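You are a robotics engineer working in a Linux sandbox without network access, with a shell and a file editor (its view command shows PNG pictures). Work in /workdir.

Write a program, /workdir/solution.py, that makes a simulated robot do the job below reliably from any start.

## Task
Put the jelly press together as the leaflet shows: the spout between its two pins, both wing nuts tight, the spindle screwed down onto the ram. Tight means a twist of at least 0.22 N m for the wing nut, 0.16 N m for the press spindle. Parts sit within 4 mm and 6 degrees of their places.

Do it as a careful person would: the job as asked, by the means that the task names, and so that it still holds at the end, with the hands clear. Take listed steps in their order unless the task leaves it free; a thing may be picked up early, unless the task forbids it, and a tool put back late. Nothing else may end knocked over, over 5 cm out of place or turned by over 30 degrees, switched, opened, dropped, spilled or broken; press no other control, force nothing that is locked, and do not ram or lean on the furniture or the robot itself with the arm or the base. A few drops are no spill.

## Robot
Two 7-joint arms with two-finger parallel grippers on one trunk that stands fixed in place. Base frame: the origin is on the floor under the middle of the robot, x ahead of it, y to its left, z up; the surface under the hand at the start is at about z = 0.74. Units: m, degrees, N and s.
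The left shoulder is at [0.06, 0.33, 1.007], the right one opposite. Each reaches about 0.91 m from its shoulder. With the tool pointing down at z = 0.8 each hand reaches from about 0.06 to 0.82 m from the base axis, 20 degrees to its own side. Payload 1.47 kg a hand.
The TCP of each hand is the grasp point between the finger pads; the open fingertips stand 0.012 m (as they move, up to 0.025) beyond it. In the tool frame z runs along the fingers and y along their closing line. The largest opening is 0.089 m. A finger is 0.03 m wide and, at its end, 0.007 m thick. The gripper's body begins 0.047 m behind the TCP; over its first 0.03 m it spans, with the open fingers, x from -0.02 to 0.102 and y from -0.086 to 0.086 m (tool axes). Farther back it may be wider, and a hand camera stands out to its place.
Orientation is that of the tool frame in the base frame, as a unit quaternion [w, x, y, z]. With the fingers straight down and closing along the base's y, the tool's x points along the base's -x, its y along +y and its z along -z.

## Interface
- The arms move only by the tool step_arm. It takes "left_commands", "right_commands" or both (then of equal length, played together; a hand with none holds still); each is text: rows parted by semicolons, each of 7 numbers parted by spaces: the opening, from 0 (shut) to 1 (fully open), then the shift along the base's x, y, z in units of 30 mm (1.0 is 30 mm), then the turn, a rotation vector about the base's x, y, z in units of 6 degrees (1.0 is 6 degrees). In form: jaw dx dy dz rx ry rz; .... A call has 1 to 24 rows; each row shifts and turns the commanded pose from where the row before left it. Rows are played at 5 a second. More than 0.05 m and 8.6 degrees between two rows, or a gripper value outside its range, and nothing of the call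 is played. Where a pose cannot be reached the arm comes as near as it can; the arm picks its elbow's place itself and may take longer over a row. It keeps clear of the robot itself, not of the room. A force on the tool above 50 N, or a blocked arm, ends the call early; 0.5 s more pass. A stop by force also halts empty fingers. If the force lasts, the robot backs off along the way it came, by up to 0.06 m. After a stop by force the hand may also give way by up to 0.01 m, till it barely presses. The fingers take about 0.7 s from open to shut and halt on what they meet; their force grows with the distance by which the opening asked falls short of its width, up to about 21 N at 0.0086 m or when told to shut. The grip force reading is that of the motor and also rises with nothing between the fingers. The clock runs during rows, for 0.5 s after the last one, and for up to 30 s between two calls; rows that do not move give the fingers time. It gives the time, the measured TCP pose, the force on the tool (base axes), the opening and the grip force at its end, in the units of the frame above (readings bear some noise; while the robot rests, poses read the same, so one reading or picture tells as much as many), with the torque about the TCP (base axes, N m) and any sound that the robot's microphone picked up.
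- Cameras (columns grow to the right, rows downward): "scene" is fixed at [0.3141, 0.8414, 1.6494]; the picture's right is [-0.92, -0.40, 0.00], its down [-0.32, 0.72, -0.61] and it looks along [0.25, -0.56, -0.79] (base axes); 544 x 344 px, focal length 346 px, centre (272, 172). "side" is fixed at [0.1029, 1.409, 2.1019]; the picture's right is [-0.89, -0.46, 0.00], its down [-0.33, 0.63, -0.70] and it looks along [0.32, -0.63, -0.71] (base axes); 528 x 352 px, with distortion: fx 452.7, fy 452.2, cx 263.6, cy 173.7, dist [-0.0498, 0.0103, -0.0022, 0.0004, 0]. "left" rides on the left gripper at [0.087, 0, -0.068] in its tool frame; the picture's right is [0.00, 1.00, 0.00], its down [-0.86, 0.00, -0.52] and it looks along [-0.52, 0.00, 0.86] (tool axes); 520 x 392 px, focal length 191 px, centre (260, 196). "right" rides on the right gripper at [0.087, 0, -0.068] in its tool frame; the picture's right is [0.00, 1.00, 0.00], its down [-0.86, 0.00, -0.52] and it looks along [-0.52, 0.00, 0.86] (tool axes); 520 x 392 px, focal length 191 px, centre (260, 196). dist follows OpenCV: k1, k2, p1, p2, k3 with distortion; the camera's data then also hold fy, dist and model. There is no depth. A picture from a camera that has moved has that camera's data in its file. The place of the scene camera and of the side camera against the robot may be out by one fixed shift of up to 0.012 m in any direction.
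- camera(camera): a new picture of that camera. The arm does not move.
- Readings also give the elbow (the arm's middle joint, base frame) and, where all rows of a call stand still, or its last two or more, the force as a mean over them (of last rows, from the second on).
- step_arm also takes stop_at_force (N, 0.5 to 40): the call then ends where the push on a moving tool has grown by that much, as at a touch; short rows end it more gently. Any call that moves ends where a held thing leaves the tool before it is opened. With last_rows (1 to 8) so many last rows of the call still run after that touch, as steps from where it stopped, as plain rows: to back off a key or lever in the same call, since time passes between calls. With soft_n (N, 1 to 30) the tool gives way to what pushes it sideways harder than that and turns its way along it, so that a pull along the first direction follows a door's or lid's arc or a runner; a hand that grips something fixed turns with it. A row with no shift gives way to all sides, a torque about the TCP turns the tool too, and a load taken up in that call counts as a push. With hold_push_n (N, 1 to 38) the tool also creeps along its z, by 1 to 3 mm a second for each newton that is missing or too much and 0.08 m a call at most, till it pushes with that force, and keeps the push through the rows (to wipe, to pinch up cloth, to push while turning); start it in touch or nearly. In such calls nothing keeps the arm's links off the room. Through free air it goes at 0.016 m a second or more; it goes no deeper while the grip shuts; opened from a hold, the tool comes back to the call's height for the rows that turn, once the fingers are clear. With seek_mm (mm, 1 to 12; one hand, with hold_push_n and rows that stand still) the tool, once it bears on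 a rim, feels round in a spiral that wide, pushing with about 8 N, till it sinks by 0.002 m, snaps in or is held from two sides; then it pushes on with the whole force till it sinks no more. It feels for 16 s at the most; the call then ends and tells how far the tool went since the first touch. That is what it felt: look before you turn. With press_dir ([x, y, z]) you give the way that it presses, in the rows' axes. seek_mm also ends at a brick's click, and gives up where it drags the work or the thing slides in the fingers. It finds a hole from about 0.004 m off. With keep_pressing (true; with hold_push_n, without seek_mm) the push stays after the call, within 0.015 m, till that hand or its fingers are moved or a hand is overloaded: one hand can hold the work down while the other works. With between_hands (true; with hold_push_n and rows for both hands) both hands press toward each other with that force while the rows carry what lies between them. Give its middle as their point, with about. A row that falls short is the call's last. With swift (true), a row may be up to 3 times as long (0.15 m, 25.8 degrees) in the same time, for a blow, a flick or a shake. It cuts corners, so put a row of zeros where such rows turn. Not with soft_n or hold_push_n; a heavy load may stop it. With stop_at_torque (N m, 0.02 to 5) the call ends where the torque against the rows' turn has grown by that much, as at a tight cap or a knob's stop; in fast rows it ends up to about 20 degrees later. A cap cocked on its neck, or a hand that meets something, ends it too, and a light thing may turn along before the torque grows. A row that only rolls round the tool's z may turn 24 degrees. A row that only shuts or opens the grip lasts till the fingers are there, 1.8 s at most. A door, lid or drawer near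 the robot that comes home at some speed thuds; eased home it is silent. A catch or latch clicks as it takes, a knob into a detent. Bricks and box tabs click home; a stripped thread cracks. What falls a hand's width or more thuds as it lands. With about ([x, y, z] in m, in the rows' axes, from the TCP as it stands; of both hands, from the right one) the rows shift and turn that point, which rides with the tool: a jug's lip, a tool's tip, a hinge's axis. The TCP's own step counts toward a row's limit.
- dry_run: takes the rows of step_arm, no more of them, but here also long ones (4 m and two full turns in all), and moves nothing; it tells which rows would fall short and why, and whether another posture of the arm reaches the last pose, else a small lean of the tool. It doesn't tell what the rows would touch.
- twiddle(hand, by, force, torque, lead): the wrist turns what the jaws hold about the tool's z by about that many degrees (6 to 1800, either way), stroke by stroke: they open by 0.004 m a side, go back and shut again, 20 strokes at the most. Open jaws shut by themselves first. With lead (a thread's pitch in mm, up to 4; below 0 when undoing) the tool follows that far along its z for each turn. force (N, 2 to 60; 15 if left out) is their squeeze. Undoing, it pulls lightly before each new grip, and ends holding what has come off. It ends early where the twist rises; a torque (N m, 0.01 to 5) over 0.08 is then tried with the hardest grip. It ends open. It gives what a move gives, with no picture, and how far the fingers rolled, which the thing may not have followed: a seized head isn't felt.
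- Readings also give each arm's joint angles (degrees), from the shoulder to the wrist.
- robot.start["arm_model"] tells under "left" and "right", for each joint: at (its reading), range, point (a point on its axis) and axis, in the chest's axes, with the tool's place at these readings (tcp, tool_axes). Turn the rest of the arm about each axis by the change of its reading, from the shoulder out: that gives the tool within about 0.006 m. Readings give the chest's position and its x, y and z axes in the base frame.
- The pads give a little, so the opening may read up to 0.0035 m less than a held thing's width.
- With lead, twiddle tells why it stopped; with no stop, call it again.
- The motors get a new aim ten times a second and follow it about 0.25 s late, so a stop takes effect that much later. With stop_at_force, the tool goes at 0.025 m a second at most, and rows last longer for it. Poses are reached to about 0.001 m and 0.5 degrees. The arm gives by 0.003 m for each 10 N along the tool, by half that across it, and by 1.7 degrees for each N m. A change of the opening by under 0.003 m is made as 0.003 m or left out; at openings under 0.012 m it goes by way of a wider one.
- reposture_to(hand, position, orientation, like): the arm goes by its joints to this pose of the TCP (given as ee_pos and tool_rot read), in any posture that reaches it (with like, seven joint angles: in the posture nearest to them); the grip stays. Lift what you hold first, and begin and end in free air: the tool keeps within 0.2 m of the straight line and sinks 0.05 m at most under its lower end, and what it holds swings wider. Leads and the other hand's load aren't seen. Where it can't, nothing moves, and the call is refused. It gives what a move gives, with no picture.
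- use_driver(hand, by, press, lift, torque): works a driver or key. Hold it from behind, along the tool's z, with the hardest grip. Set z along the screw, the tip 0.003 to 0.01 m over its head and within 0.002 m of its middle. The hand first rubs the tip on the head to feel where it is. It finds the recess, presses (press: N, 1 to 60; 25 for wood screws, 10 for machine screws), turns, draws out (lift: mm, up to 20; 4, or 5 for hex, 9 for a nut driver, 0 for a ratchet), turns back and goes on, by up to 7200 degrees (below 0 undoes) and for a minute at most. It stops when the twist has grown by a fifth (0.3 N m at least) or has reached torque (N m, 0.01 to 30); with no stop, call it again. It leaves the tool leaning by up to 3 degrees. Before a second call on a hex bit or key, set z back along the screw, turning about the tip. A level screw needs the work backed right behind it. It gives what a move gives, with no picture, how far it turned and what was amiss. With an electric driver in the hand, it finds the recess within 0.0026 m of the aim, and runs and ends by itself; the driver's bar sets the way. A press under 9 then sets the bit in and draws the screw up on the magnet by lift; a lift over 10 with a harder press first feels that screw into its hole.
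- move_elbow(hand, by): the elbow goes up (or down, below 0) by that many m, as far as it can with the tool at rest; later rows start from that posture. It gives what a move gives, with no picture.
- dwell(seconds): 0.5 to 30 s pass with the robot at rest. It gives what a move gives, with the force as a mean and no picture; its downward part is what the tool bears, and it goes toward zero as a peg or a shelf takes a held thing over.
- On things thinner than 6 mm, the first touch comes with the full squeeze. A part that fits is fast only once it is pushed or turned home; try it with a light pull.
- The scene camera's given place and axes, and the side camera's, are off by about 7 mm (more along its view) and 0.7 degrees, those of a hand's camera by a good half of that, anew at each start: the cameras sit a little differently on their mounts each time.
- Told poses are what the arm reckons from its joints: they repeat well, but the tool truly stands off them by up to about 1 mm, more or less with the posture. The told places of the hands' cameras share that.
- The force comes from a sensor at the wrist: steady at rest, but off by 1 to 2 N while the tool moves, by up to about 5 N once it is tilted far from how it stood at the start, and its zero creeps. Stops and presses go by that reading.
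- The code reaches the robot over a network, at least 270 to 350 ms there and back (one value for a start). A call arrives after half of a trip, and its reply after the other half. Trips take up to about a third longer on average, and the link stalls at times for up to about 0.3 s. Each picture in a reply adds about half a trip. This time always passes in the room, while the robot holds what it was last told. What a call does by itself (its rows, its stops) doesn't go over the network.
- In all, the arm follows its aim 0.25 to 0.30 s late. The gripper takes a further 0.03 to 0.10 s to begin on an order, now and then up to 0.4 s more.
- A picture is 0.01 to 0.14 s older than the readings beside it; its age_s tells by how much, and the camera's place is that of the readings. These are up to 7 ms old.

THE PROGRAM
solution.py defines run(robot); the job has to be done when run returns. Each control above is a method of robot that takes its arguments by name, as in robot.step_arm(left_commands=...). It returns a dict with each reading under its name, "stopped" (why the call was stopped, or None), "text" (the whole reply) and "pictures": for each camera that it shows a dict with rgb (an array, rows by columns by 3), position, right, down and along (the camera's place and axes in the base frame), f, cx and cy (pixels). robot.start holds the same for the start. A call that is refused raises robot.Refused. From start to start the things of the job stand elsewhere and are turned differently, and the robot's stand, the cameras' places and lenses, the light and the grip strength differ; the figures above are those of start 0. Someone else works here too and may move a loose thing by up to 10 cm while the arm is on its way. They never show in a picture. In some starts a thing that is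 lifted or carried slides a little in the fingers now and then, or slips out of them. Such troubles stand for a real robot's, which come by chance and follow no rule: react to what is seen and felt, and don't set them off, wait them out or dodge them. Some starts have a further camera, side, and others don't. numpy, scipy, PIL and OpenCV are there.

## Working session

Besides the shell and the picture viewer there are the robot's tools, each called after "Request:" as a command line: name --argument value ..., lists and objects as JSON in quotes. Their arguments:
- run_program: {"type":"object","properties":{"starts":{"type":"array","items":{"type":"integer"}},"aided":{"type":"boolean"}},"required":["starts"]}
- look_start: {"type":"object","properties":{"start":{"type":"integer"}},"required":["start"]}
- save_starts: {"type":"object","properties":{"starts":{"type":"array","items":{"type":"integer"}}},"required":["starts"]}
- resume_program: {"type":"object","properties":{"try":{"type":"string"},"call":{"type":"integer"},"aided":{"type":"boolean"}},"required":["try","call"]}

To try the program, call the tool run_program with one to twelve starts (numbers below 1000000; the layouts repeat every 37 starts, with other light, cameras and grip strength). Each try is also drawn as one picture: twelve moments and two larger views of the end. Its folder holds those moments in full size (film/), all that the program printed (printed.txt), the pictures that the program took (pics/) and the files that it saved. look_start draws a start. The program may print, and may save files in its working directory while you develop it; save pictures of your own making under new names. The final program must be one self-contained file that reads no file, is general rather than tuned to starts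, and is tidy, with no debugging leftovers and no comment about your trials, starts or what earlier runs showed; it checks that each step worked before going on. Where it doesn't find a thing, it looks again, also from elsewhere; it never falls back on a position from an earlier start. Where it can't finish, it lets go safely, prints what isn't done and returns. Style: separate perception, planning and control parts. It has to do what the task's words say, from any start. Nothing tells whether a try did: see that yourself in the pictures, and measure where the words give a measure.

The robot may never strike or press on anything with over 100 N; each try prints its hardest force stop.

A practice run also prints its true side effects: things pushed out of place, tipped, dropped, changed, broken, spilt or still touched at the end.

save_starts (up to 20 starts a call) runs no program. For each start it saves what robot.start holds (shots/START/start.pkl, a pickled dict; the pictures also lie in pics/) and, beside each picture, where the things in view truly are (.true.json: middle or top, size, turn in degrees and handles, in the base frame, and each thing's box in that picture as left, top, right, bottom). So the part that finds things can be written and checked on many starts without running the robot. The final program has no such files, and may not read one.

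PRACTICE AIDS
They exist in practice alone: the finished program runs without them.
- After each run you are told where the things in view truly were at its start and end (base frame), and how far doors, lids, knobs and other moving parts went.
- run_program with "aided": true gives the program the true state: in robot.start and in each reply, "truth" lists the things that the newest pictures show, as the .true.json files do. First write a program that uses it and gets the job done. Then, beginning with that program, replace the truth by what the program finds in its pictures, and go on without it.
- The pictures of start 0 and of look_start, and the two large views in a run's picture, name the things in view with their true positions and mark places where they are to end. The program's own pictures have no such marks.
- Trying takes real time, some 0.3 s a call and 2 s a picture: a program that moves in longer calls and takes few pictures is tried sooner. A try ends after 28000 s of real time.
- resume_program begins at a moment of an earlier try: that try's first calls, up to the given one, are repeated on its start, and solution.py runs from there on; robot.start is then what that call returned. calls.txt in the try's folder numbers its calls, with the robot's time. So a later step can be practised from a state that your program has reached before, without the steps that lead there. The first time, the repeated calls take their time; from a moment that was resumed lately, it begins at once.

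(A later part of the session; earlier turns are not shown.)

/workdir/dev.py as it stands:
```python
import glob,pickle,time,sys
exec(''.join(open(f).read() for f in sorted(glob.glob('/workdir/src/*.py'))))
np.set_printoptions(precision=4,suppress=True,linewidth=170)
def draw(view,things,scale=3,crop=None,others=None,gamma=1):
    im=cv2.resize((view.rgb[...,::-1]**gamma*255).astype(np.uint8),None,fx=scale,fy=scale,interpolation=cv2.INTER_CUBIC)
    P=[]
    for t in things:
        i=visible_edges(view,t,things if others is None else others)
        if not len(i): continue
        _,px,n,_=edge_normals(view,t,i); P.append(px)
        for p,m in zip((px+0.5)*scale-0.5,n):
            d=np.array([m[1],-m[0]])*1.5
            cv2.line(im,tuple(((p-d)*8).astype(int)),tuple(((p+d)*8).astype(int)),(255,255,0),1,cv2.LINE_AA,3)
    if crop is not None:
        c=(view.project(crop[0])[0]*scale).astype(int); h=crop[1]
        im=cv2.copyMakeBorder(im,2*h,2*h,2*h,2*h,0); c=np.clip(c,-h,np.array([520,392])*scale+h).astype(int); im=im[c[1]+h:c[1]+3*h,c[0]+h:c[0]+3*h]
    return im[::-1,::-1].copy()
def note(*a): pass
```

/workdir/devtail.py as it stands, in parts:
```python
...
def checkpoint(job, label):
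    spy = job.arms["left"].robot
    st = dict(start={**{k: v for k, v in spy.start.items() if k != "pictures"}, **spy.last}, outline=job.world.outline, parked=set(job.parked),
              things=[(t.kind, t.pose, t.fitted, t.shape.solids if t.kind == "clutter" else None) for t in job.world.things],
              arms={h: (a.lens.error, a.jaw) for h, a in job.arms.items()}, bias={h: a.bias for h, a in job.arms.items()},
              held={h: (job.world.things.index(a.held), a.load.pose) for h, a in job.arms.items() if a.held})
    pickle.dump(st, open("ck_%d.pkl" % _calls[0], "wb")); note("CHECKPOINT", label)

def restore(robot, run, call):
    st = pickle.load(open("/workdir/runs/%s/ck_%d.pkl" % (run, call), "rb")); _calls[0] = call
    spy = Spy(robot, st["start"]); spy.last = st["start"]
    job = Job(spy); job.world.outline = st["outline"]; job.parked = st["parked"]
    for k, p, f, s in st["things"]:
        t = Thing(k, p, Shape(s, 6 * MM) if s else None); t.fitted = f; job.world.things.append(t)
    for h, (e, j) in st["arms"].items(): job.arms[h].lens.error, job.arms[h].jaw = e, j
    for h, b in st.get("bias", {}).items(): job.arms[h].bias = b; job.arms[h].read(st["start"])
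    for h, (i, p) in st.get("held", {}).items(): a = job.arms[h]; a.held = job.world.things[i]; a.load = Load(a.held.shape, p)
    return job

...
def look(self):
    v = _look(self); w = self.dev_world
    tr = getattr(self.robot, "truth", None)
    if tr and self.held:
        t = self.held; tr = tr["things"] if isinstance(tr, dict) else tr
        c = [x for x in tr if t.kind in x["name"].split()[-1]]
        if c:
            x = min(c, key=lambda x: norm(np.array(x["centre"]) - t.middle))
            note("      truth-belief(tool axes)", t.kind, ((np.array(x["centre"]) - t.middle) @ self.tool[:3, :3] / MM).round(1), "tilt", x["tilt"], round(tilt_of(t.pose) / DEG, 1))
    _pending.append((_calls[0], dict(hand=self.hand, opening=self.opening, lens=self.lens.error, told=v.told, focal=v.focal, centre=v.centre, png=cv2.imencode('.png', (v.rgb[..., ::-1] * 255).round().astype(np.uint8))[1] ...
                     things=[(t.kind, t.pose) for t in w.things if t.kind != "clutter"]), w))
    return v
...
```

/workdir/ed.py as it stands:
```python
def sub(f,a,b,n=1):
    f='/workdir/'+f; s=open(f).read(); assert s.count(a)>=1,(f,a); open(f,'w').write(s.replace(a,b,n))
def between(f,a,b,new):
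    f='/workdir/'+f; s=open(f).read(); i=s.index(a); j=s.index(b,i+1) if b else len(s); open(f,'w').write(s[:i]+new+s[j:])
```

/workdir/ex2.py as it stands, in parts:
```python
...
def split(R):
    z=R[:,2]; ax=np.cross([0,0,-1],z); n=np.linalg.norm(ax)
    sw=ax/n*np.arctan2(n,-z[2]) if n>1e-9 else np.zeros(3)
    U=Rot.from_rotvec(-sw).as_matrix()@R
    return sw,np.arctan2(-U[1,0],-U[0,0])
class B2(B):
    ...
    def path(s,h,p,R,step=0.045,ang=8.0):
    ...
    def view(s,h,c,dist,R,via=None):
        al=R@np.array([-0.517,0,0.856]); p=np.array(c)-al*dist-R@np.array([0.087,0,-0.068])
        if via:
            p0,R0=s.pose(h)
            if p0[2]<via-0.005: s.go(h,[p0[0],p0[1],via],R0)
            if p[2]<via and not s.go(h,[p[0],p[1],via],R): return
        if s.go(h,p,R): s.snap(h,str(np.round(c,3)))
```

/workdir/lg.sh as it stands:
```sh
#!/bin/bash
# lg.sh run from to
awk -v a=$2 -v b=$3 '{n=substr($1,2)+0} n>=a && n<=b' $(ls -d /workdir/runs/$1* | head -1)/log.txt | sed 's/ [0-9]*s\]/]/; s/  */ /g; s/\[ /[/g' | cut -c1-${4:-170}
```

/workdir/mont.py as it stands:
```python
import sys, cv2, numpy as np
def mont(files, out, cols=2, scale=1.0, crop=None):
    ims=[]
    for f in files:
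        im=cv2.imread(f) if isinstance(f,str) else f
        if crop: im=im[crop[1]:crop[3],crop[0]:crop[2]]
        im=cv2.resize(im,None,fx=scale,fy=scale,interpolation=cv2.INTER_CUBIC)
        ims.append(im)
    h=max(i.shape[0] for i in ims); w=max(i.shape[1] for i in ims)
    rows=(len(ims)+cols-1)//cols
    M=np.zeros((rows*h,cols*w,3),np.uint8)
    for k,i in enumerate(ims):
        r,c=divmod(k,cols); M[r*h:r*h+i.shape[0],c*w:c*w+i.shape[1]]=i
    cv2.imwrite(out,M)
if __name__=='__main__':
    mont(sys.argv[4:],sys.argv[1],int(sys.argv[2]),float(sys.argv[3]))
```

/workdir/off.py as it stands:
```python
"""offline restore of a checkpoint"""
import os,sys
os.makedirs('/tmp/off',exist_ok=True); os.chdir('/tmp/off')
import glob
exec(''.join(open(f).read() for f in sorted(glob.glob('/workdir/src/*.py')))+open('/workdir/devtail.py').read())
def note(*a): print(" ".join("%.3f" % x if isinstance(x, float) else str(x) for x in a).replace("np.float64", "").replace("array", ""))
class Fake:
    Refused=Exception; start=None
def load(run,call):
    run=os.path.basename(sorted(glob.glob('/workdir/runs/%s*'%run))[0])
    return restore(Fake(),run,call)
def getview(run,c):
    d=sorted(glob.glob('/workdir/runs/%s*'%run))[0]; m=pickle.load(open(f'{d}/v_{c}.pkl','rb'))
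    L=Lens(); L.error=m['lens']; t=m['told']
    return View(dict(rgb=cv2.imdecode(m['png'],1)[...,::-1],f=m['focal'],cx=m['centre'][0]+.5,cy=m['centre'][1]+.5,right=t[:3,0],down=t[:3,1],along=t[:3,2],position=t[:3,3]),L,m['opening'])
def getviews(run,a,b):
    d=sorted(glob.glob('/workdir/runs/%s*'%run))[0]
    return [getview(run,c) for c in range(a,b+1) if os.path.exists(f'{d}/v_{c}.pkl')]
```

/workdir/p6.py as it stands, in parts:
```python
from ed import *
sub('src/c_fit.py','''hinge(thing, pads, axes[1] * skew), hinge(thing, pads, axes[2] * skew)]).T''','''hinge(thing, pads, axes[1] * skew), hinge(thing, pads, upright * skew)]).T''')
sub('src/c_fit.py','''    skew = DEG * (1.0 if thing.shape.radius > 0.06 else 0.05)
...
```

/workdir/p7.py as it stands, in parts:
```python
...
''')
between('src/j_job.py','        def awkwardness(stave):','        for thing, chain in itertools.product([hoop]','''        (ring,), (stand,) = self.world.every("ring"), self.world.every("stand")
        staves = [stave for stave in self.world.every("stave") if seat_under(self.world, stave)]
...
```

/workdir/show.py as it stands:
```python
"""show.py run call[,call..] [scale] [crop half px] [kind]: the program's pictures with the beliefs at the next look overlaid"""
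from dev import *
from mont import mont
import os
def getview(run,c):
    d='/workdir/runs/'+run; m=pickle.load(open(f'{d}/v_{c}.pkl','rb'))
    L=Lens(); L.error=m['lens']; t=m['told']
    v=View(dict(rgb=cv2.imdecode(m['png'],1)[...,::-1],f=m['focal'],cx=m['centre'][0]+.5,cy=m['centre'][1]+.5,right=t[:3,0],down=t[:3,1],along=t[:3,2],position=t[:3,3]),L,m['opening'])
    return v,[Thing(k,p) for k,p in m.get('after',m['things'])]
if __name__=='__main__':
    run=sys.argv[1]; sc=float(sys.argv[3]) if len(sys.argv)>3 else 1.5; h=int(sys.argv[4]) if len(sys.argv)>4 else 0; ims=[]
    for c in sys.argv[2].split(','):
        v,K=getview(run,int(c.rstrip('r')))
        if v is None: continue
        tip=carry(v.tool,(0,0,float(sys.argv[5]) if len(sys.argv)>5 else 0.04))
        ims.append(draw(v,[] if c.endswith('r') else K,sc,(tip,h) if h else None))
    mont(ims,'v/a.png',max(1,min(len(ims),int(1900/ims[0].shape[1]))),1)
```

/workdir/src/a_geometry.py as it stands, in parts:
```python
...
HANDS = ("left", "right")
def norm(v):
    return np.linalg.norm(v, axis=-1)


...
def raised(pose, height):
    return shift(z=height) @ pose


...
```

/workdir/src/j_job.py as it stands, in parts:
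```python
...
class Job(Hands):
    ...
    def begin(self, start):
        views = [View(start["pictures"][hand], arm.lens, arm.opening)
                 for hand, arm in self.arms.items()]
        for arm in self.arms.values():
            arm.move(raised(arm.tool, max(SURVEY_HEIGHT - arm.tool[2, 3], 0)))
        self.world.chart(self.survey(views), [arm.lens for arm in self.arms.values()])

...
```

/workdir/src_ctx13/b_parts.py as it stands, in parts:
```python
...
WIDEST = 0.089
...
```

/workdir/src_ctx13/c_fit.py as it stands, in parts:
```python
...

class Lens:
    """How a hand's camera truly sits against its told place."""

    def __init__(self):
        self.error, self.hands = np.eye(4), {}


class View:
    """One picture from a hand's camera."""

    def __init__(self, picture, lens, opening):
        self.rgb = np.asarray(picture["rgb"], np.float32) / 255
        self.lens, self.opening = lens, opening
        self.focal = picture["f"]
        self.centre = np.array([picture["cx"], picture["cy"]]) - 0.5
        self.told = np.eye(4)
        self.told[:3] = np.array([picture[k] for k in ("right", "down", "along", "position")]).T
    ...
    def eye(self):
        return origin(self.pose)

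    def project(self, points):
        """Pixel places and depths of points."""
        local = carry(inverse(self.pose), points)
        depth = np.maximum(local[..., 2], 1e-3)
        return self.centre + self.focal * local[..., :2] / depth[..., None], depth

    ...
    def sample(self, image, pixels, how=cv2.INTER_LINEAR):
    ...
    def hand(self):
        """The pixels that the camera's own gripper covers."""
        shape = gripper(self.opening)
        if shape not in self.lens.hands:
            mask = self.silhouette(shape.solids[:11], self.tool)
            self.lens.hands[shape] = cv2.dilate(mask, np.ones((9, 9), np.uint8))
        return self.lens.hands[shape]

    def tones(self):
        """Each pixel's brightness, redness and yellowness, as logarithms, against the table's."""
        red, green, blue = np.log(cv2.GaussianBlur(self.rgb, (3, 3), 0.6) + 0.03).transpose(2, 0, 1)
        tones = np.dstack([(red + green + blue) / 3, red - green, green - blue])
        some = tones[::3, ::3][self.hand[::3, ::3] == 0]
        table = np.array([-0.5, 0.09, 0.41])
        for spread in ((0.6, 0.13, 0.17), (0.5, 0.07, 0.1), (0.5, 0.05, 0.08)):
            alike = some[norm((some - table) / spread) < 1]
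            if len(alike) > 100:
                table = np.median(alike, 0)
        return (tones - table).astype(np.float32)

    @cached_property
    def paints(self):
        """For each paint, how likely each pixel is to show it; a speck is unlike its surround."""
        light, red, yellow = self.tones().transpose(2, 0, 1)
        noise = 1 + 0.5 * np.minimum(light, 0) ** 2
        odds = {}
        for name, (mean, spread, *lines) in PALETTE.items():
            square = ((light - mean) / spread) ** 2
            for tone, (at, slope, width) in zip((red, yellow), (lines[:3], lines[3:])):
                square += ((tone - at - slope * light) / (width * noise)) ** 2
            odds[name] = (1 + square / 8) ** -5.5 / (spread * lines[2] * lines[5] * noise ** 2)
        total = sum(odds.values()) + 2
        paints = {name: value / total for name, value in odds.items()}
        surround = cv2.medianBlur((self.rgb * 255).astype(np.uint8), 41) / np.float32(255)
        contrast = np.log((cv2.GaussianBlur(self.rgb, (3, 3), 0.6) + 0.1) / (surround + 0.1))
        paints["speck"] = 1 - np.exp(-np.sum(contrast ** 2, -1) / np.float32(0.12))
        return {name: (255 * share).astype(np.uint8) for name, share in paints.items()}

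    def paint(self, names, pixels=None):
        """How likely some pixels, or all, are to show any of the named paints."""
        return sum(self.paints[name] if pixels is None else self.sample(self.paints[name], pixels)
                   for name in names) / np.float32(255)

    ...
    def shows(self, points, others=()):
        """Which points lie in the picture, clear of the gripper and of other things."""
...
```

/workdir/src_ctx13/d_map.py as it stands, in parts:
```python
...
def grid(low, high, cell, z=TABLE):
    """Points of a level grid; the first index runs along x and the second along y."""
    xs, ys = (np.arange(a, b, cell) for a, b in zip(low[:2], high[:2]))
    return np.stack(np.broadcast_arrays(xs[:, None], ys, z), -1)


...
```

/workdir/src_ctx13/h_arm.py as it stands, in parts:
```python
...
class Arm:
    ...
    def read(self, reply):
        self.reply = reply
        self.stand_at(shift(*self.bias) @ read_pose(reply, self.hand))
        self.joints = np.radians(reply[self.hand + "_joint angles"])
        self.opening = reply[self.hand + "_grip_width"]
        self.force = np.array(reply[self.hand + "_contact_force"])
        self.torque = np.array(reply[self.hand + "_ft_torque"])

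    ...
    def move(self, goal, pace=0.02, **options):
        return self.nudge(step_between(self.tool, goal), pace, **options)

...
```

```bash
cd /workdir; cat src/d_map.py; cat src/g_views.py; ./lg.sh 061_start439 0 50 150 | tail -12; ls runs/061_start439/ | tr '\n' ' '
```

```text
# =============================================================================================
# Perception: the table, and what stands on it besides the parts
# =============================================================================================


def grid(low, high, cell, z=TABLE):
    """Points of a level grid; the first index runs along x and the second along y."""
    xs, ys = (np.arange(a, b, cell) for a, b in zip(low[:2], high[:2]))
    return np.stack(np.broadcast_arrays(xs[:, None], ys, z), -1)


def depth_inside(outline, points):
    """How far points lie inside a convex outline; negative outside it."""
    sides = ConvexHull(outline).equations
    return -(np.asarray(points)[..., :2] @ sides[:, :2].T + sides[:, 2]).max(-1)


def grown(outline, margin):
    around = np.reshape(outline, (-1, 1, 2)) + polygon(margin, 8)
    return cv2.convexHull(around.reshape(-1, 2).astype(np.float32))[:, 0]


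def table_outline(views):
    """The rectangle round the largest level patch that has the table's colour."""
    cells = grid((-0.3, -1.3), (1.3, 1.3), 0.01)
    votes, seen = np.zeros((2, *cells.shape[:2]))
    for view in views:
        pixels, distance = view.project(cells)[0], norm(cells - view.eye)
        glare = view.sample(view.rgb, pixels).min(-1) > 0.93
        weight = (view.shows(cells) & ~glare & (distance < 1.1)) / distance ** 2
        votes += weight * (view.paint(["table"], pixels) > 0.5)
        seen += weight
    patch = ndimage.binary_opening(votes > 0.45 * seen, np.ones((3, 3)))
    labels, count = ndimage.label(ndimage.binary_dilation(patch, iterations=3))
    if not count:
        return None
    largest = patch & (labels == np.bincount(labels[patch]).argmax())
    return cv2.boxPoints(cv2.minAreaRect(cells[largest][:, :2].astype(np.float32)))


def find_clutter(views, things, *regions, cell=0.01):
    """Convex things round whatever hides the table from every side and is no known thing."""
    cells = grid(regions[-1].min(0), regions[-1].max(0), cell)
    known = [view.covered(things, 2) for view in views]

    def see_through(points):
        clear, blocked = np.zeros((2, *points.shape[:-1]))
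        for view, mask in zip(views, known):
            pixels = view.project(points)[0]
            counts = (view.shows(points) & (norm(points - view.eye) < 0.8)
                      & (view.sample(view.rgb, pixels).min(-1) < 0.93))
            table = view.paint(["table"], pixels) > 0.5
            clear += counts & table
            blocked += counts & ~table & (view.sample(mask, pixels, cv2.INTER_NEAREST) == 0)
        return clear, blocked

    clear, blocked = see_through(cells)
    footprint = (blocked >= 2) & (clear <= 0.15 * blocked)
    footprint &= np.all([depth_inside(region, cells) > cell for region in regions], 0)
    footprint = ndimage.binary_opening(footprint, np.ones((2, 2)))
    labels, count = ndimage.label(footprint, np.ones((3, 3)))
    room = ndimage.distance_transform_edt(footprint) * cell
    clutter = []
    for patch in (labels == k + 1 for k in range(count)):
        heights = np.arange(0, min(0.3, 6 * room[patch].max()), cell)
        columns = cells[patch][:, None] + heights[:, None] * Z
        clear, blocked = see_through(columns)
        solid = columns[np.minimum.accumulate((clear <= 0.15 * blocked), axis=1)]
        corners = (solid[:, None] + box((-6, 6), (-6, 6), (0, 10))).reshape(-1, 3)
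        shape = Shape([corners[ConvexHull(corners).vertices]], 6 * MM)
        clutter.append(Thing("clutter", np.eye(4), shape))
    return clutter


# =============================================================================================
# Planning: where to look from
# =============================================================================================

SURVEY_HEIGHT = TABLE + 0.32


def parking(chain):
    """Where a hand waits, out of the other's way and clear of the work."""
    side = np.sign(chain.shoulder[1])
    return tool_pose((0.3, side * 0.55, SURVEY_HEIGHT + 0.02), side * 130 * DEG)


def coverage(view, cells):
    """How well a view shows each cell from each of four sides."""
    sight = view.eye - cells
    sides = np.array([X, Y, -X, -Y])
    facing = np.maximum(unit(sight * (1, 1, 0)) @ sides.T, 0) ** 2
    sharpness = np.minimum(0.42 / norm(sight), 1.1) ** 3
    return facing * (sharpness * view.shows(cells))[:, None]


def next_views(chains, views, cells, outline, count, least_gain):
    """The hands and tool poses whose pictures would add the most to what is seen of the cells."""
    options = []
    for hand, chain in chains.items():
        for radius, bearing, facing in itertools.product(
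                (0.32, 0.42, 0.52, 0.62), np.arange(-120, 121, 15) * DEG,
                np.arange(45, 316, 45) * DEG):
            point = chain.shoulder * (1, 1, 0) + radius * heading(bearing) + SURVEY_HEIGHT * Z
            own_side = point[1] * np.sign(chain.shoulder[1]) > -0.1
            if own_side and -0.06 < depth_inside(outline, point):
                tool = tool_pose(point, bearing + facing)
                options.append((hand, tool, coverage(views[0].imagined(tool), cells)))
    covered, chosen = sum(coverage(view, cells) for view in views), []
    while options and len(chosen) < count:
        gains = [np.mean(np.exp(-2 * covered) * (1 - np.exp(-2 * more))) for *_, more in options]
        if max(gains) < least_gain:
            break
        hand, tool, more = options.pop(int(np.argmax(gains)))
        covered = covered + more
        chosen.append((hand, tool))
    return chosen


def views_round(chains, room, point, height, count):
    """Hands and tool poses that show a point from several sides, with the camera over it."""
    def clear(chain, tool):
        while room.hand_gap(chain.pulled_in(tool), WIDEST, enough=0.03) < 0.025:
            tool = raised(tool, 0.015)
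        return chain.pulled_in(tool)

    chosen = []
    for yaw in np.arange(count) * 2 * np.pi / count:
        options = []
        for (hand, chain), turned in itertools.product(chains.items(), np.radians([0, 25, -25])):
            aim = point + height * Z - 0.02 * heading(yaw + turned)
            tool = clear(chain, tool_pose(aim, yaw + turned))
            if abs(chain.wrist_angle(tool)) < 150 * DEG:
                cost = norm(origin(tool) - aim) + 0.05 * abs(turned) + 0.1 * chain.stretch(tool)
                options.append((cost, hand, tool))
        chosen += [option[1:] for option in sorted(options, key=lambda option: option[0])[:1]]
    return chosen
 File "solution.py", line 2723, in lookouts
 for views, region in overviews():
 ~~~~~~~~~^^
 File "solution.py", line 2719, in overviews
 yield self.survey(views), grown(self.world.outline, 0.02)
 ~~~~~~~~~~~^^^^^^^
 File "solution.py", line 2263, in survey
 raise Trouble("the table is not in sight")
<run_path>.Trouble: the table is not in sight

[39] . l 3x[0.2 0.6 0.3 -0.1 0.1 -0.2] p [299.8 549.8 1080.5] F [0.4, 0.3, 0.2] T [-0.03, 0.05, 0.0] w88.8 g0 
[40] . l 2x[0.4 -0.3 -0.7 -0.2 0.1 0.3] {'stop_at_force': 10} p [301.2 549.2 1079.4] F [0.2, 0.2, 0.4] T [-0.01, 0.03, 0.0] w88.8 g0 
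calls.txt ck_32.pkl film film.png log.txt pics printed.txt solution.py v_11.pkl v_13.pkl v_15.pkl v_17.pkl v_21.pkl v_23.pkl v_25.pkl v_29.pkl v_32.pkl v_34.pkl v_38.pkl 
```

```bash
cd /workdir && ./lg.sh 061_start439 0 50 150 | grep -v "\. [lr] " | head -30; python show.py 061_start439 11r,15r,21r,25r,34r,38r 0.5
```

```text
[4] relaxed left [10. -14. -0. 116. -0. 77. -171.]
[8] relaxed right [27. -11. -0. 112. 0. 78. -154.]
[32] found stand [((0.15), ([0.575, 0.072, 0.845]), 0), ((0.13), ([0.619, 0.077, 0.845]), 0)]
[32] found yoke [((0.18), ([0.636, 0.039, 0.751]), 0), ((0.17), ([0.627, 0.002, 0.751]), 0)]
[32] found ring [((0.26), ([1.059, 0.05 , 0.749]), 0), ((0.25), ([0.978, 0.043, 0.749]), 0)]
[32] found rack [((0.41), ([0.532, -0.002, 0.751]), 0)]
[32] found board [((0.4), ([0.592, -0.15 , 0.758]), 0)]
[32] found hoop [((0.41), ([0.8 , 0.001, 0.748]), 0)]
[32] SPOUT 0.205 0.222 135.072
[32] SPOUT 0.126 0.108 154.554
[32] SPOUT 0.106 0.129 155.522
[32] SPOUT 0.089 0.097 98.880
[32] SPOUT 0.087 0.099 160.122
[32] found pan [((0.21), ([0.983, 0.043, 0.767]), 0), ((0.09), ([0.391, -0.393, 0.75 ]), 0)]
[32] found stand [((0.14), ([0.819, 0.065, 0.848]), 0), ((0.11), ([0.755, 0.03 , 0.845]), 0)]
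[32] found yoke [((0.11), ([0.715, 0.073, 0.751]), 0), ((0.1), ([0.829, 0.039, 0.754]), 0)]
[32] found stave [((0.73), ([0.614, -0.256, 0.788]), 0), ((0.65), ([0.607, -0.125, 0.761]), 72), ((0.58), ([0.684, 0.07 , 0.788]), 0), ((0.55), ([0.64
[32] found stave [((0.17), ([0.499, -0.118, 0.762]), 91), ((0.12), ([0.474, 0.071, 0.809]), 0)]
[32] found ram [((0.24), ([1.009, -0.211, 0.802]), 44), ((0.22), ([1.002, -0.201, 0.808]), 46)]
[32] found spindle [((0.63), ([0.772, -0.143, 0.764]), 90), ((0.07), ([0.689, -0.151, 0.788]), 0)]
[32] found washer [((0.58), ([0.641, -0.15 , 0.756]), 38), ((0.15), ([0.576, -0.125, 0.75 ]), 0), ((0.14), ([0.478, -0.176, 0.75 ]), 0)]
[32] found washer [((0.15), ([0.576, -0.125, 0.75 ]), 0), ((0.14), ([0.478, -0.176, 0.75 ]), 0)]
[32] CHECKPOINT ['stand']
[38] TROUBLE the table is not in sight Traceback (most recent call last):
 File "solution.py", line 2531, in work
 self.assemble()
 ~~~~~~~~~~~~~^^
 File "solution.py", line 2559, in assemble
 self.advance(kind)
 ~~~~~~~~~~~~^^^^^^
```

View /workdir/v/a.png

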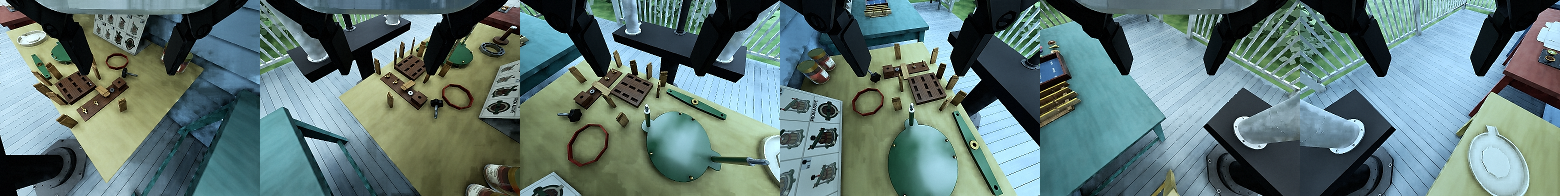

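```bash
cd /workdir && cat > t59.py <<'E'
exec(open('/workdir/off.py').read())
def raw(v):
    red, green, blue = np.log(cv2.GaussianBlur(v.rgb, (3, 3), 0.6) + 0.03).transpose(2, 0, 1)
    return np.dstack([(red + green + blue) / 3, red - green, green - blue])
cells=grid((0.4,-0.3),(0.85,0.6),0.01).reshape(-1,3)
for c in (11,13,15,17,21,23,25,29,32):
    v=getview('061_start439',c); r=raw(v); est=(r-v.tones())[0,0]
    s=v.shows(cells); t=v.sample(r.astype(np.float32),v.project(cells[s])[0])
    print(c,est,np.median(t,0),s.sum(), np.mean(v.paint(['table'],v.project(cells[s])[0])>.5).round(2))
import random
allv=[]
for d in sorted(glob.glob('/workdir/runs/0[3-6]*')):
    run=os.path.basename(d); cs=sorted(int(os.path.basename(f)[2:-4]) for f in glob.glob(d+'/v_*.pkl'))
    if not cs or cs[0]>30: continue
    out={}
    for c in [c for c in cs if c<36]:
        m=pickle.load(open(f'{d}/v_{c}.pkl','rb')); v=getview(run,c); r=raw(v); s=v.shows(cells)
        if s.sum()>1500: out.setdefault(m['hand'],[]).append(np.r_[np.median(v.sample(r.astype(np.float32),v.project(cells[s])[0]),0),(r-v.tones())[0,0]])
    for h,x in out.items(): allv.append((run,h,np.median(x,0)))
A=np.array([x[2] for x in allv]); print(len(A)); print(np.percentile(A[:,:3],[0,2,10,50,90,98,100],axis=0))
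for x in allv:
    if abs(x[2][1]-x[2][4])>.04 or abs(x[2][2]-x[2][5])>.06 or x[2][1]<-.04 or x[2][2]<.27: print(x)
E
export OMP_NUM_THREADS=1; python t59.py
```

```text
11 [-0.724 -0.025  0.384] [-0.711 -0.02   0.326] 2781 0.6
13 [-0.848 -0.029  0.376] [-0.792 -0.031  0.32 ] 3672 0.6
15 [-0.869 -0.028  0.384] [-0.796 -0.02   0.339] 2755 0.61
17 [-0.645 -0.027  0.358] [-0.697 -0.025  0.304] 2453 0.58
21 [-0.5   0.09  0.41] [-0.68  -0.118  0.232] 3398 0.0
23 [-0.5   0.09  0.41] [-0.65  -0.111  0.226] 2350 0.0
25 [-0.5   0.09  0.41] [-0.714 -0.113  0.228] 2892 0.0
29 [-0.744 -0.028  0.382] [-0.666 -0.019  0.335] 2767 0.61
32 [-0.538 -0.028  0.374] [-0.665 -0.026  0.343] 2993 0.54
227
[[-1.056 -0.113  0.224]
 [-0.924  0.     0.27 ]
 [-0.809  0.023  0.312]
 [-0.627  0.07   0.362]
 [-0.493  0.109  0.42 ]
 [-0.432  0.14   0.462]
 [-0.354  0.155  0.499]]
('033_start162', 'right', array([-0.584,  0.065,  0.28 , -0.511,  0.078,  0.383], dtype=float32))
('033_start163', 'left', array([-0.516,  0.072,  0.327, -0.597,  0.082,  0.402], dtype=float32))
('033_start163', 'right', array([-0.433,  0.005,  0.296, -0.428,  0.011,  0.357], dtype=float32))
('033_start164', 'right', array([-0.554,  0.015,  0.318, -0.543,  0.015,  0.389], dtype=float32))
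('034_start171', 'right', array([-0.677,  0.071,  0.356, -0.581,  0.074,  0.423], dtype=float32))
('035_start180', 'left', array([-0.622,  0.086,  0.392, -0.636,  0.095,  0.462], dtype=float32))
('036_start222', 'right', array([-0.695, -0.011,  0.315, -0.593, -0.015,  0.381], dtype=float32))
('036_start238', 'left', array([-0.439,  0.02 ,  0.224, -0.387,  0.025,  0.288], dtype=float32))
('036_start238', 'right', array([-0.55 ,  0.063,  0.264, -0.427,  0.057,  0.336], dtype=float32))
('038_start261', 'left', array([-0.554,  0.12 ,  0.326, -0.574,  0.126,  0.386], dtype=float32))
('038_start261', 'right', array([-0.601,  0.08 ,  0.329, -0.595,  0.08 ,  0.391], dtype=float32))
('038_start276', 'right', array([-0.782,  0.075,  0.332, -0.633,  0.081,  0.398], dtype=float32))
('038_start291', 'left', array([-0.559,  0.071,  0.361, -0.519,  0.072,  0.428], dtype=float32))
('038_start295', 'left', array([-0.436,  0.054,  0.389, -0.429,  0.062,  0.461], dtype=float32))
('039_start296', 'right', array([-0.653,  0.084,  0.36 , -0.54 ,  0.092,  0.434], dtype=float32))
('039_start312', 'right', array([-0.77 ,  0.064,  0.384, -0.772,  0.069,  0.455], dtype=float32))
('039_start323', 'right', array([-0.758,  0.062,  0.365, -0.764,  0.063,  0.431], dtype=float32))
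('040_start351', 'left', array([-0.591,  0.06 ,  0.288, -0.613,  0.07 ,  0.35 ], dtype=float32))
('041_start348', 'left', array([-0.481,  0.048,  0.249, -0.583,  0.063,  0.325], dtype=float32))
('041_start364', 'right', array([-0.499,  0.068,  0.331, -0.499,  0.076,  0.393], dtype=float32))
('042_start335', 'left', array([-0.463,  0.041,  0.316, -0.379,  0.049,  0.383], dtype=float32))
('054_start370', 'left', array([-0.562,  0.047,  0.348, -0.623,  0.064,  0.416], dtype=float32))
('054_start370', 'right', array([-0.593,  0.076,  0.358, -0.614,  0.085,  0.438], dtype=float32))
('054_start378', 'left', array([-0.467,  0.013,  0.246, -0.356,  0.02 ,  0.304], dtype=float32))
('054_start393', 'right', array([-0.492,  0.07 ,  0.344, -0.516,  0.079,  0.409], dtype=float32))
('061_start439', 'left', array([-0.68 , -0.113,  0.228, -0.5  ,  0.09 ,  0.41 ], dtype=float32))
('061_start440', 'right', array([-0.502,  0.079,  0.341, -0.527,  0.088,  0.403], dtype=float32))
```

```bash
cd /workdir && cat > e1.py <<'E'
from ed import *
between('src/c_fit.py','class Lens:','class View:','''class Lens:
    """How a hand's camera truly sits against its told place, and how it renders the table."""

    def __init__(self):
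        self.error, self.hands, self.table = np.eye(4), {}, np.array([-0.55, 0.07, 0.4])


def usual_tone(tones, guess, windows):
    """The commonest tone near a guess, sought in ever narrower windows."""
    for window in windows:
        alike = tones[norm((tones - guess) / window) < 1]
        guess = np.median(alike, 0) if len(alike) > 100 else guess
    return guess


''')
between('src/c_fit.py','    def tones(self):','        noise = 1 + 0.5','''    def tones(self):
        """Each pixel's brightness, redness and yellowness, as logarithms."""
        red, green, blue = np.log(cv2.GaussianBlur(self.rgb, (3, 3), 0.6) + 0.03).transpose(2, 0, 1)
        return np.dstack([(red + green + blue) / 3, red - green, green - blue])

    def balance(self):
        """Learn the lens's colour cast from the table under the hand."""
        cells = grid(self.eye - 0.3, self.eye + 0.3, 0.005)
        tones = self.sample(self.tones(), self.project(cells[self.shows(cells)])[0])
        windows = (0.7, 0.35, 0.3), (0.6, 0.2, 0.2), (0.5, 0.1, 0.12)
        self.lens.table = usual_tone(tones, self.lens.table, windows)

    @cached_property
    def paints(self):
        """For each paint, how likely each pixel is to show it; a speck is unlike its surround."""
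        tones, windows = self.tones(), ((0.6, 0.11, 0.15), (0.5, 0.07, 0.1), (0.5, 0.05, 0.08))
        table = usual_tone(tones[::3, ::3][self.hand[::3, ::3] == 0], self.lens.table, windows)
        light, red, yellow = (tones - table).astype(np.float32).transpose(2, 0, 1)
''')
sub('src/j_job.py','''        for arm in self.arms.values():
            arm.move(raised(arm.tool, max(SURVEY''','''        for view in views:
            view.balance()
        for arm in self.arms.values():
            arm.move(raised(arm.tool, max(SURVEY''')
sub('devtail.py','lens=self.lens.error,','lens=self.lens.error, table=self.lens.table,')
sub('devtail.py','bias={h: a.bias for h, a in job.arms.items()},','bias={h: a.bias for h, a in job.arms.items()}, table={h: a.lens.table for h, a in job.arms.items()},')
sub('devtail.py','''    for h, b in st.get("bias", {})''','''    for h, t in st.get("table", {}).items(): job.arms[h].lens.table = t
    for h, b in st.get("bias", {})''')
sub('off.py',"L.error=m['lens'];","L.error=m['lens']; L.table=m.get('table',L.table);")
E
python e1.py; ls runs/061_start439/pics | head; ls shots | wc -l; ls shots/5
```

```text
000_left.json
000_left.png
000_right.json
000_right.png
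000_scene.json
000_scene.png
000_side.json
000_side.png
016_right.json
016_right.png
37
pics
start.pkl
```

Request:
save_starts --starts '[439,238,378,222,163,348]'

```text
shots/439: start.pkl, pics/000_scene.true.json, pics/000_right.true.json, pics/000_left.true.json, pics/000_side.true.json
shots/238: start.pkl, pics/000_scene.true.json, pics/000_right.true.json, pics/000_left.true.json, pics/000_side.true.json
shots/378: start.pkl, pics/000_scene.true.json, pics/000_right.true.json, pics/000_left.true.json, pics/000_side.true.json
shots/222: start.pkl, pics/000_scene.true.json, pics/000_right.true.json, pics/000_left.true.json, pics/000_side.true.json
shots/163: start.pkl, pics/000_scene.true.json, pics/000_right.true.json, pics/000_left.true.json, pics/000_side.true.json
shots/348: start.pkl, pics/000_scene.true.json, pics/000_right.true.json, pics/000_left.true.json, pics/000_side.true.json
```

Request:
save_starts --starts '[5000,5001,5002,5003,5004,5005,5006,5007,5008,5009,5010,5011,5012,5013,5014,5015,5016,5017,5018,5019]'

```text
shots/5000: start.pkl, pics/000_scene.true.json, pics/000_right.true.json, pics/000_left.true.json, pics/000_side.true.json
shots/5001: start.pkl, pics/000_scene.true.json, pics/000_right.true.json, pics/000_left.true.json, pics/000_side.true.json
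shots/5002: start.pkl, pics/000_scene.true.json, pics/000_right.true.json, pics/000_left.true.json, pics/000_side.true.json
shots/5003: start.pkl, pics/000_scene.true.json, pics/000_right.true.json, pics/000_left.true.json, pics/000_side.true.json
shots/5004: start.pkl, pics/000_scene.true.json, pics/000_right.true.json, pics/000_left.true.json, pics/000_side.true.json
shots/5005: start.pkl, pics/000_scene.true.json, pics/000_right.true.json, pics/000_left.true.json, pics/000_side.true.json
shots/5006: start.pkl, pics/000_scene.true.json, pics/000_right.true.json, pics/000_left.true.json, pics/000_side.true.json
shots/5007: start.pkl, pics/000_scene.true.json, pics/000_right.true.json, pics/000_left.true.json, pics/000_side.true.json
shots/5008: start.pkl, pics/000_scene.true.json, pics/000_right.true.json, pics/000_left.true.json, pics/000_side.true.json
shots/5009: start.pkl, pics/000_scene.true.json, pics/000_right.true.json, pics/000_left.true.json, pics/000_side.true.json
shots/5010: start.pkl, pics/000_scene.true.json, pics/000_right.true.json, pics/000_left.true.json, pics/000_side.true.json
shots/5011: start.pkl, pics/000_scene.true.json, pics/000_right.true.json, pics/000_left.true.json, pics/000_side.true.json
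shots/5012: start.pkl, pics/000_scene.true.json, pics/000_right.true.json, pics/000_left.true.json, pics/000_side.true.json
shots/5013: start.pkl, pics/000_scene.true.json, pics/000_right.true.json, pics/000_left.true.json, pics/000_side.true.json
shots/5014: start.pkl, pics/000_scene.true.json, pics/000_right.true.json, pics/000_left.true.json, pics/000_side.true.json
shots/5015: start.pkl, pics/000_scene.true.json, pics/000_right.true.json, pics/000_left.true.json, pics/000_side.true.json
shots/5016: start.pkl, pics/000_scene.true.json, pics/000_right.true.json, pics/000_left.true.json, pics/000_side.true.json
shots/5017: start.pkl, pics/000_scene.true.json, pics/000_right.true.json, pics/000_left.true.json, pics/000_side.true.json
shots/5018: start.pkl, pics/000_scene.true.json, pics/000_right.true.json, pics/000_left.true.json, pics/000_side.true.json
shots/5019: start.pkl, pics/000_scene.true.json, pics/000_right.true.json, pics/000_left.true.json, pics/000_side.true.json
```

```bash
cd /workdir && cat > t60.py <<'E'
exec(open('/workdir/off.py').read())
import json
rows=[];seen=set()
for d in sorted(glob.glob('/workdir/shots/*'))+sorted(glob.glob('/workdir/runs/*')):
    n=d.split('start')[-1].split('/')[-1]
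    if n in seen or not os.path.exists(d+'/pics/000_left.json'): continue
    for h in HANDS:
        m=json.load(open(f'{d}/pics/000_{h}.json')); m['rgb']=cv2.imread(f'{d}/pics/000_{h}.png')[...,::-1]
        v=View(m,Lens(),WIDEST)
        if v.eye[2]<1.0: continue
        seen.add(n); v.balance(); cells=grid(v.eye-.15,v.eye+.15,.005); cells=cells[v.shows(cells)]
        rows.append((n,h,v.lens.table,np.mean(v.paint(['table'],v.project(cells)[0])>.5)))
A=np.array([np.r_[r[2],r[3]] for r in rows]); print(len(A)); print(np.percentile(A,[0,1,2,10,50,90,98,99,100],axis=0))
for r in rows:
    if r[3]<.25 or r[2][1]<-.02 or r[2][1]>.17 or r[2][2]<.29 or r[2][2]>.55 or r[2][0]<-1: print(r)
E
export OMP_NUM_THREADS=1; python t60.py
```

```text
376
[[-0.857 -0.121  0.252  0.   ]
 [-0.736 -0.013  0.259  0.028]
 [-0.699  0.001  0.276  0.055]
 [-0.593  0.024  0.315  0.179]
 [-0.452  0.067  0.382  0.337]
 [-0.31   0.112  0.441  0.602]
 [-0.214  0.14   0.474  0.725]
 [-0.145  0.149  0.482  0.75 ]
 [-0.067  0.159  0.525  0.789]]
('0', 'left', array([-0.534,  0.072,  0.408], dtype=float32), np.float64(0.119))
('1', 'left', array([-0.593,  0.059,  0.413], dtype=float32), np.float64(0.15849673202614378))
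('10', 'right', array([-0.37 , -0.025,  0.315], dtype=float32), np.float64(0.22320261437908498))
('12', 'right', array([-0.183,  0.024,  0.314], dtype=float32), np.float64(0.19903846153846153))
('14', 'right', array([-0.415,  0.057,  0.367], dtype=float32), np.float64(0.07695035460992908))
('16', 'right', array([-0.287,  0.053,  0.318], dtype=float32), np.float64(0.23114754098360657))
('163', 'right', array([-0.341,  0.01 ,  0.329], dtype=float32), np.float64(0.24934640522875817))
('17', 'left', array([-0.467,  0.141,  0.446], dtype=float32), np.float64(0.21895424836601307))
('2', 'right', array([-0.483,  0.07 ,  0.331], dtype=float32), np.float64(0.12450980392156863))
('21', 'left', array([-0.316,  0.012,  0.253], dtype=float32), np.float64(0.3911764705882353))
('21', 'right', array([-0.121,  0.042,  0.261], dtype=float32), np.float64(0.3911007025761124))
('22', 'left', array([-0.438,  0.055,  0.355], dtype=float32), np.float64(0.2107843137254902))
('222', 'left', array([-0.471,  0.068,  0.39 ], dtype=float32), np.float64(0.0))
('222', 'right', array([-0.48 , -0.013,  0.348], dtype=float32), np.float64(0.14134615384615384))
('23', 'left', array([-0.551,  0.105,  0.454], dtype=float32), np.float64(0.225))
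('238', 'left', array([-0.228,  0.022,  0.252], dtype=float32), np.float64(0.039473684210526314))
('26', 'left', array([-0.444,  0.002,  0.286], dtype=float32), np.float64(0.19836065573770492))
('26', 'right', array([-0.381,  0.016,  0.279], dtype=float32), np.float64(0.2823333333333333))
('27', 'left', array([-0.508,  0.062,  0.362], dtype=float32), np.float64(0.154))
('27', 'right', array([-0.389,  0.103,  0.376], dtype=float32), np.float64(0.21333333333333335))
('3', 'right', array([-0.413,  0.031,  0.279], dtype=float32), np.float64(0.32666666666666666))
('31', 'left', array([-0.428,  0.036,  0.384], dtype=float32), np.float64(0.19134615384615383))
('32', 'left', array([-0.537,  0.002,  0.356], dtype=float32), np.float64(0.05705128205128205))
('32', 'right', array([-0.319,  0.059,  0.389], dtype=float32), np.float64(0.176))
('348', 'left', array([-0.277,  0.043,  0.253], dtype=float32), np.float64(0.3913333333333333))
('348', 'right', array([-0.356,  0.05 ,  0.261], dtype=float32), np.float64(0.34423076923076923))
('35', 'left', array([-0.347,  0.092,  0.423], dtype=float32), np.float64(0.22131147540983606))
('378', 'right', array([-0.32 ,  0.034,  0.288], dtype=float32), np.float64(0.30225409836065575))
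('4', 'right', array([-0.254,  0.047,  0.277], dtype=float32), np.float64(0.39678822348611575))
('439', 'left', array([-0.489, -0.121,  0.28 ], dtype=float32), np.float64(0.36666666666666664))
('439', 'right', array([-0.407, -0.041,  0.308], dtype=float32), np.float64(0.28095238095238095))
('5003', 'right', array([-0.269,  0.047,  0.261], dtype=float32), np.float64(0.303525641025641))
('5009', 'right', array([-0.526,  0.067,  0.399], dtype=float32), np.float64(0.05283687943262411))
('5011', 'right', array([-0.339,  0.023,  0.325], dtype=float32), np.float64(0.14657666345226616))
('5018', 'left', array([-0.405,  0.083,  0.381], dtype=float32), np.float64(0.24806201550387597))
('5018', 'right', array([-0.329,  0.067,  0.348], dtype=float32), np.float64(0.24052287581699347))
('6', 'left', array([-0.402,  0.017,  0.361], dtype=float32), np.float64(0.2196078431372549))
('88', 'right', array([-0.805,  0.086,  0.4  ], dtype=float32), np.float64(0.0026666666666666666))
('125', 'right', array([-0.366,  0.016,  0.313], dtype=float32), np.float64(0.03125))
('113', 'right', array([-0.411,  0.129,  0.364], dtype=float32), np.float64(0.135))
('117', 'left', array([-0.551,  0.046,  0.406], dtype=float32), np.float64(0.2370748299319728))
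('117', 'right', array([-0.49 ,  0.033,  0.363], dtype=float32), np.float64(0.22973856209150326))
('126', 'left', array([-0.067,  0.   ,  0.279], dtype=float32), np.float64(0.42872340425531913))
('134', 'left', array([-0.5  ,  0.093,  0.413], dtype=float32), np.float64(0.22210884353741497))
('137', 'right', array([-0.398,  0.123,  0.351], dtype=float32), np.float64(0.24477124183006535))
('142', 'left', array([-0.205,  0.066,  0.342], dtype=float32), np.float64(0.20130718954248367))
('142', 'right', array([-0.141,  0.06 ,  0.334], dtype=float32), np.float64(0.092))
('143', 'left', array([-0.325,  0.06 ,  0.388], dtype=float32), np.float64(0.0392156862745098))
('145', 'right', array([-0.315,  0.044,  0.309], dtype=float32), np.float64(0.23717948717948717))
('38', 'left', array([-0.455,  0.074,  0.377], dtype=float32), np.float64(0.13942307692307693))
('38', 'right', array([-0.41 ,  0.064,  0.339], dtype=float32), np.float64(0.159))
('39', 'left', array([-0.363,  0.065,  0.35 ], dtype=float32), np.float64(0.21433333333333332))
('148', 'right', array([-0.32 ,  0.071,  0.344], dtype=float32), np.float64(0.11933333333333333))
('150', 'left', array([-0.561,  0.066,  0.379], dtype=float32), np.float64(0.21258503401360543))
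('156', 'left', array([-0.475,  0.083,  0.381], dtype=float32), np.float64(0.2494374799099968))
('158', 'right', array([-0.463,  0.025,  0.304], dtype=float32), np.float64(0.2284313725490196))
('162', 'right', array([-0.319,  0.069,  0.322], dtype=float32), np.float64(0.10972222222222222))
('164', 'right', array([-0.406,  0.02 ,  0.333], dtype=float32), np.float64(0.22872340425531915))
('169', 'right', array([-0.488,  0.052,  0.373], dtype=float32), np.float64(0.2349673202614379))
('171', 'left', array([-0.423,  0.054,  0.409], dtype=float32), np.float64(0.12203276496155133))
('174', 'left', array([-0.253,  0.086,  0.425], dtype=float32), np.float64(0.19222115075538412))
('175', 'right', array([-0.31 ,  0.048,  0.342], dtype=float32), np.float64(0.17528373266078184))
('182', 'right', array([-0.443,  0.065,  0.352], dtype=float32), np.float64(0.24542483660130718))
('194', 'left', array([-0.502,  0.135,  0.448], dtype=float32), np.float64(0.23333333333333334))
('223', 'left', array([-0.378,  0.079,  0.448], dtype=float32), np.float64(0.11570512820512821))
('223', 'right', array([-0.339,  0.029,  0.395], dtype=float32), np.float64(0.16066666666666668))
('259', 'right', array([-0.422,  0.063,  0.383], dtype=float32), np.float64(0.15542244640605296))
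('261', 'left', array([-0.355,  0.121,  0.334], dtype=float32), np.float64(0.057692307692307696))
('261', 'right', array([-0.329,  0.076,  0.314], dtype=float32), np.float64(0.17026143790849674))
('265', 'right', array([-0.133,  0.061,  0.315], dtype=float32), np.float64(0.16633986928104574))
('276', 'left', array([-0.419,  0.089,  0.392], dtype=float32), np.float64(0.23233333333333334))
('282', 'left', array([-0.601,  0.095,  0.367], dtype=float32), np.float64(0.10833333333333334))
('282', 'right', array([-0.509,  0.054,  0.343], dtype=float32), np.float64(0.20136054421768707))
('296', 'right', array([-0.395,  0.065,  0.363], dtype=float32), np.float64(0.08949801849405548))
('310', 'right', array([-0.464,  0.066,  0.36 ], dtype=float32), np.float64(0.01))
('312', 'right', array([-0.398,  0.053,  0.337], dtype=float32), np.float64(0.24869281045751634))
('319', 'left', array([-0.468,  0.073,  0.412], dtype=float32), np.float64(0.2427536231884058))
('323', 'right', array([-0.454,  0.052,  0.364], dtype=float32), np.float64(0.24836601307189543))
('328', 'left', array([-0.419,  0.055,  0.346], dtype=float32), np.float64(0.0201765447667087))
('328', 'right', array([-0.548,  0.068,  0.361], dtype=float32), np.float64(0.15782312925170067))
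('330', 'right', array([-0.488,  0.085,  0.396], dtype=float32), np.float64(0.244))
('337', 'left', array([-0.49 ,  0.042,  0.277], dtype=float32), np.float64(0.36730769230769234))
('337', 'right', array([-0.46 ,  0.059,  0.256], dtype=float32), np.float64(0.4826530612244898))
('342', 'left', array([-0.481, -0.003,  0.312], dtype=float32), np.float64(0.20897435897435898))
('351', 'right', array([-0.281,  0.046,  0.286], dtype=float32), np.float64(0.23012820512820512))
('345', 'right', array([-0.61 ,  0.059,  0.383], dtype=float32), np.float64(0.1875))
('335', 'left', array([-0.35 ,  0.037,  0.366], dtype=float32), np.float64(0.24869281045751634))
('335', 'right', array([-0.306,  0.069,  0.354], dtype=float32), np.float64(0.18266666666666667))
('365', 'left', array([-0.526,  0.093,  0.44 ], dtype=float32), np.float64(0.16762820512820512))
('365', 'right', array([-0.391,  0.069,  0.385], dtype=float32), np.float64(0.14444444444444443))
('380', 'left', array([-0.456,  0.021,  0.343], dtype=float32), np.float64(0.23466666666666666))
('380', 'right', array([-0.496,  0.065,  0.334], dtype=float32), np.float64(0.231))
('393', 'left', array([-0.342,  0.031,  0.335], dtype=float32), np.float64(0.1))
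('393', 'right', array([-0.45 ,  0.063,  0.343], dtype=float32), np.float64(0.24966666666666668))
('402', 'left', array([-0.459,  0.091,  0.375], dtype=float32), np.float64(0.20921985815602837))
('402', 'right', array([-0.372,  0.06 ,  0.36 ], dtype=float32), np.float64(0.13431372549019607))
('407', 'left', array([-0.529,  0.08 ,  0.391], dtype=float32), np.float64(0.24622950819672132))
('417', 'right', array([-0.298,  0.056,  0.434], dtype=float32), np.float64(0.21566699442805637))
('430', 'left', array([-0.345,  0.11 ,  0.454], dtype=float32), np.float64(0.22951388888888888))
('440', 'left', array([-0.299,  0.001,  0.275], dtype=float32), np.float64(0.7636666666666667))
('440', 'right', array([-0.223,  0.051,  0.28 ], dtype=float32), np.float64(0.5558823529411765))
```

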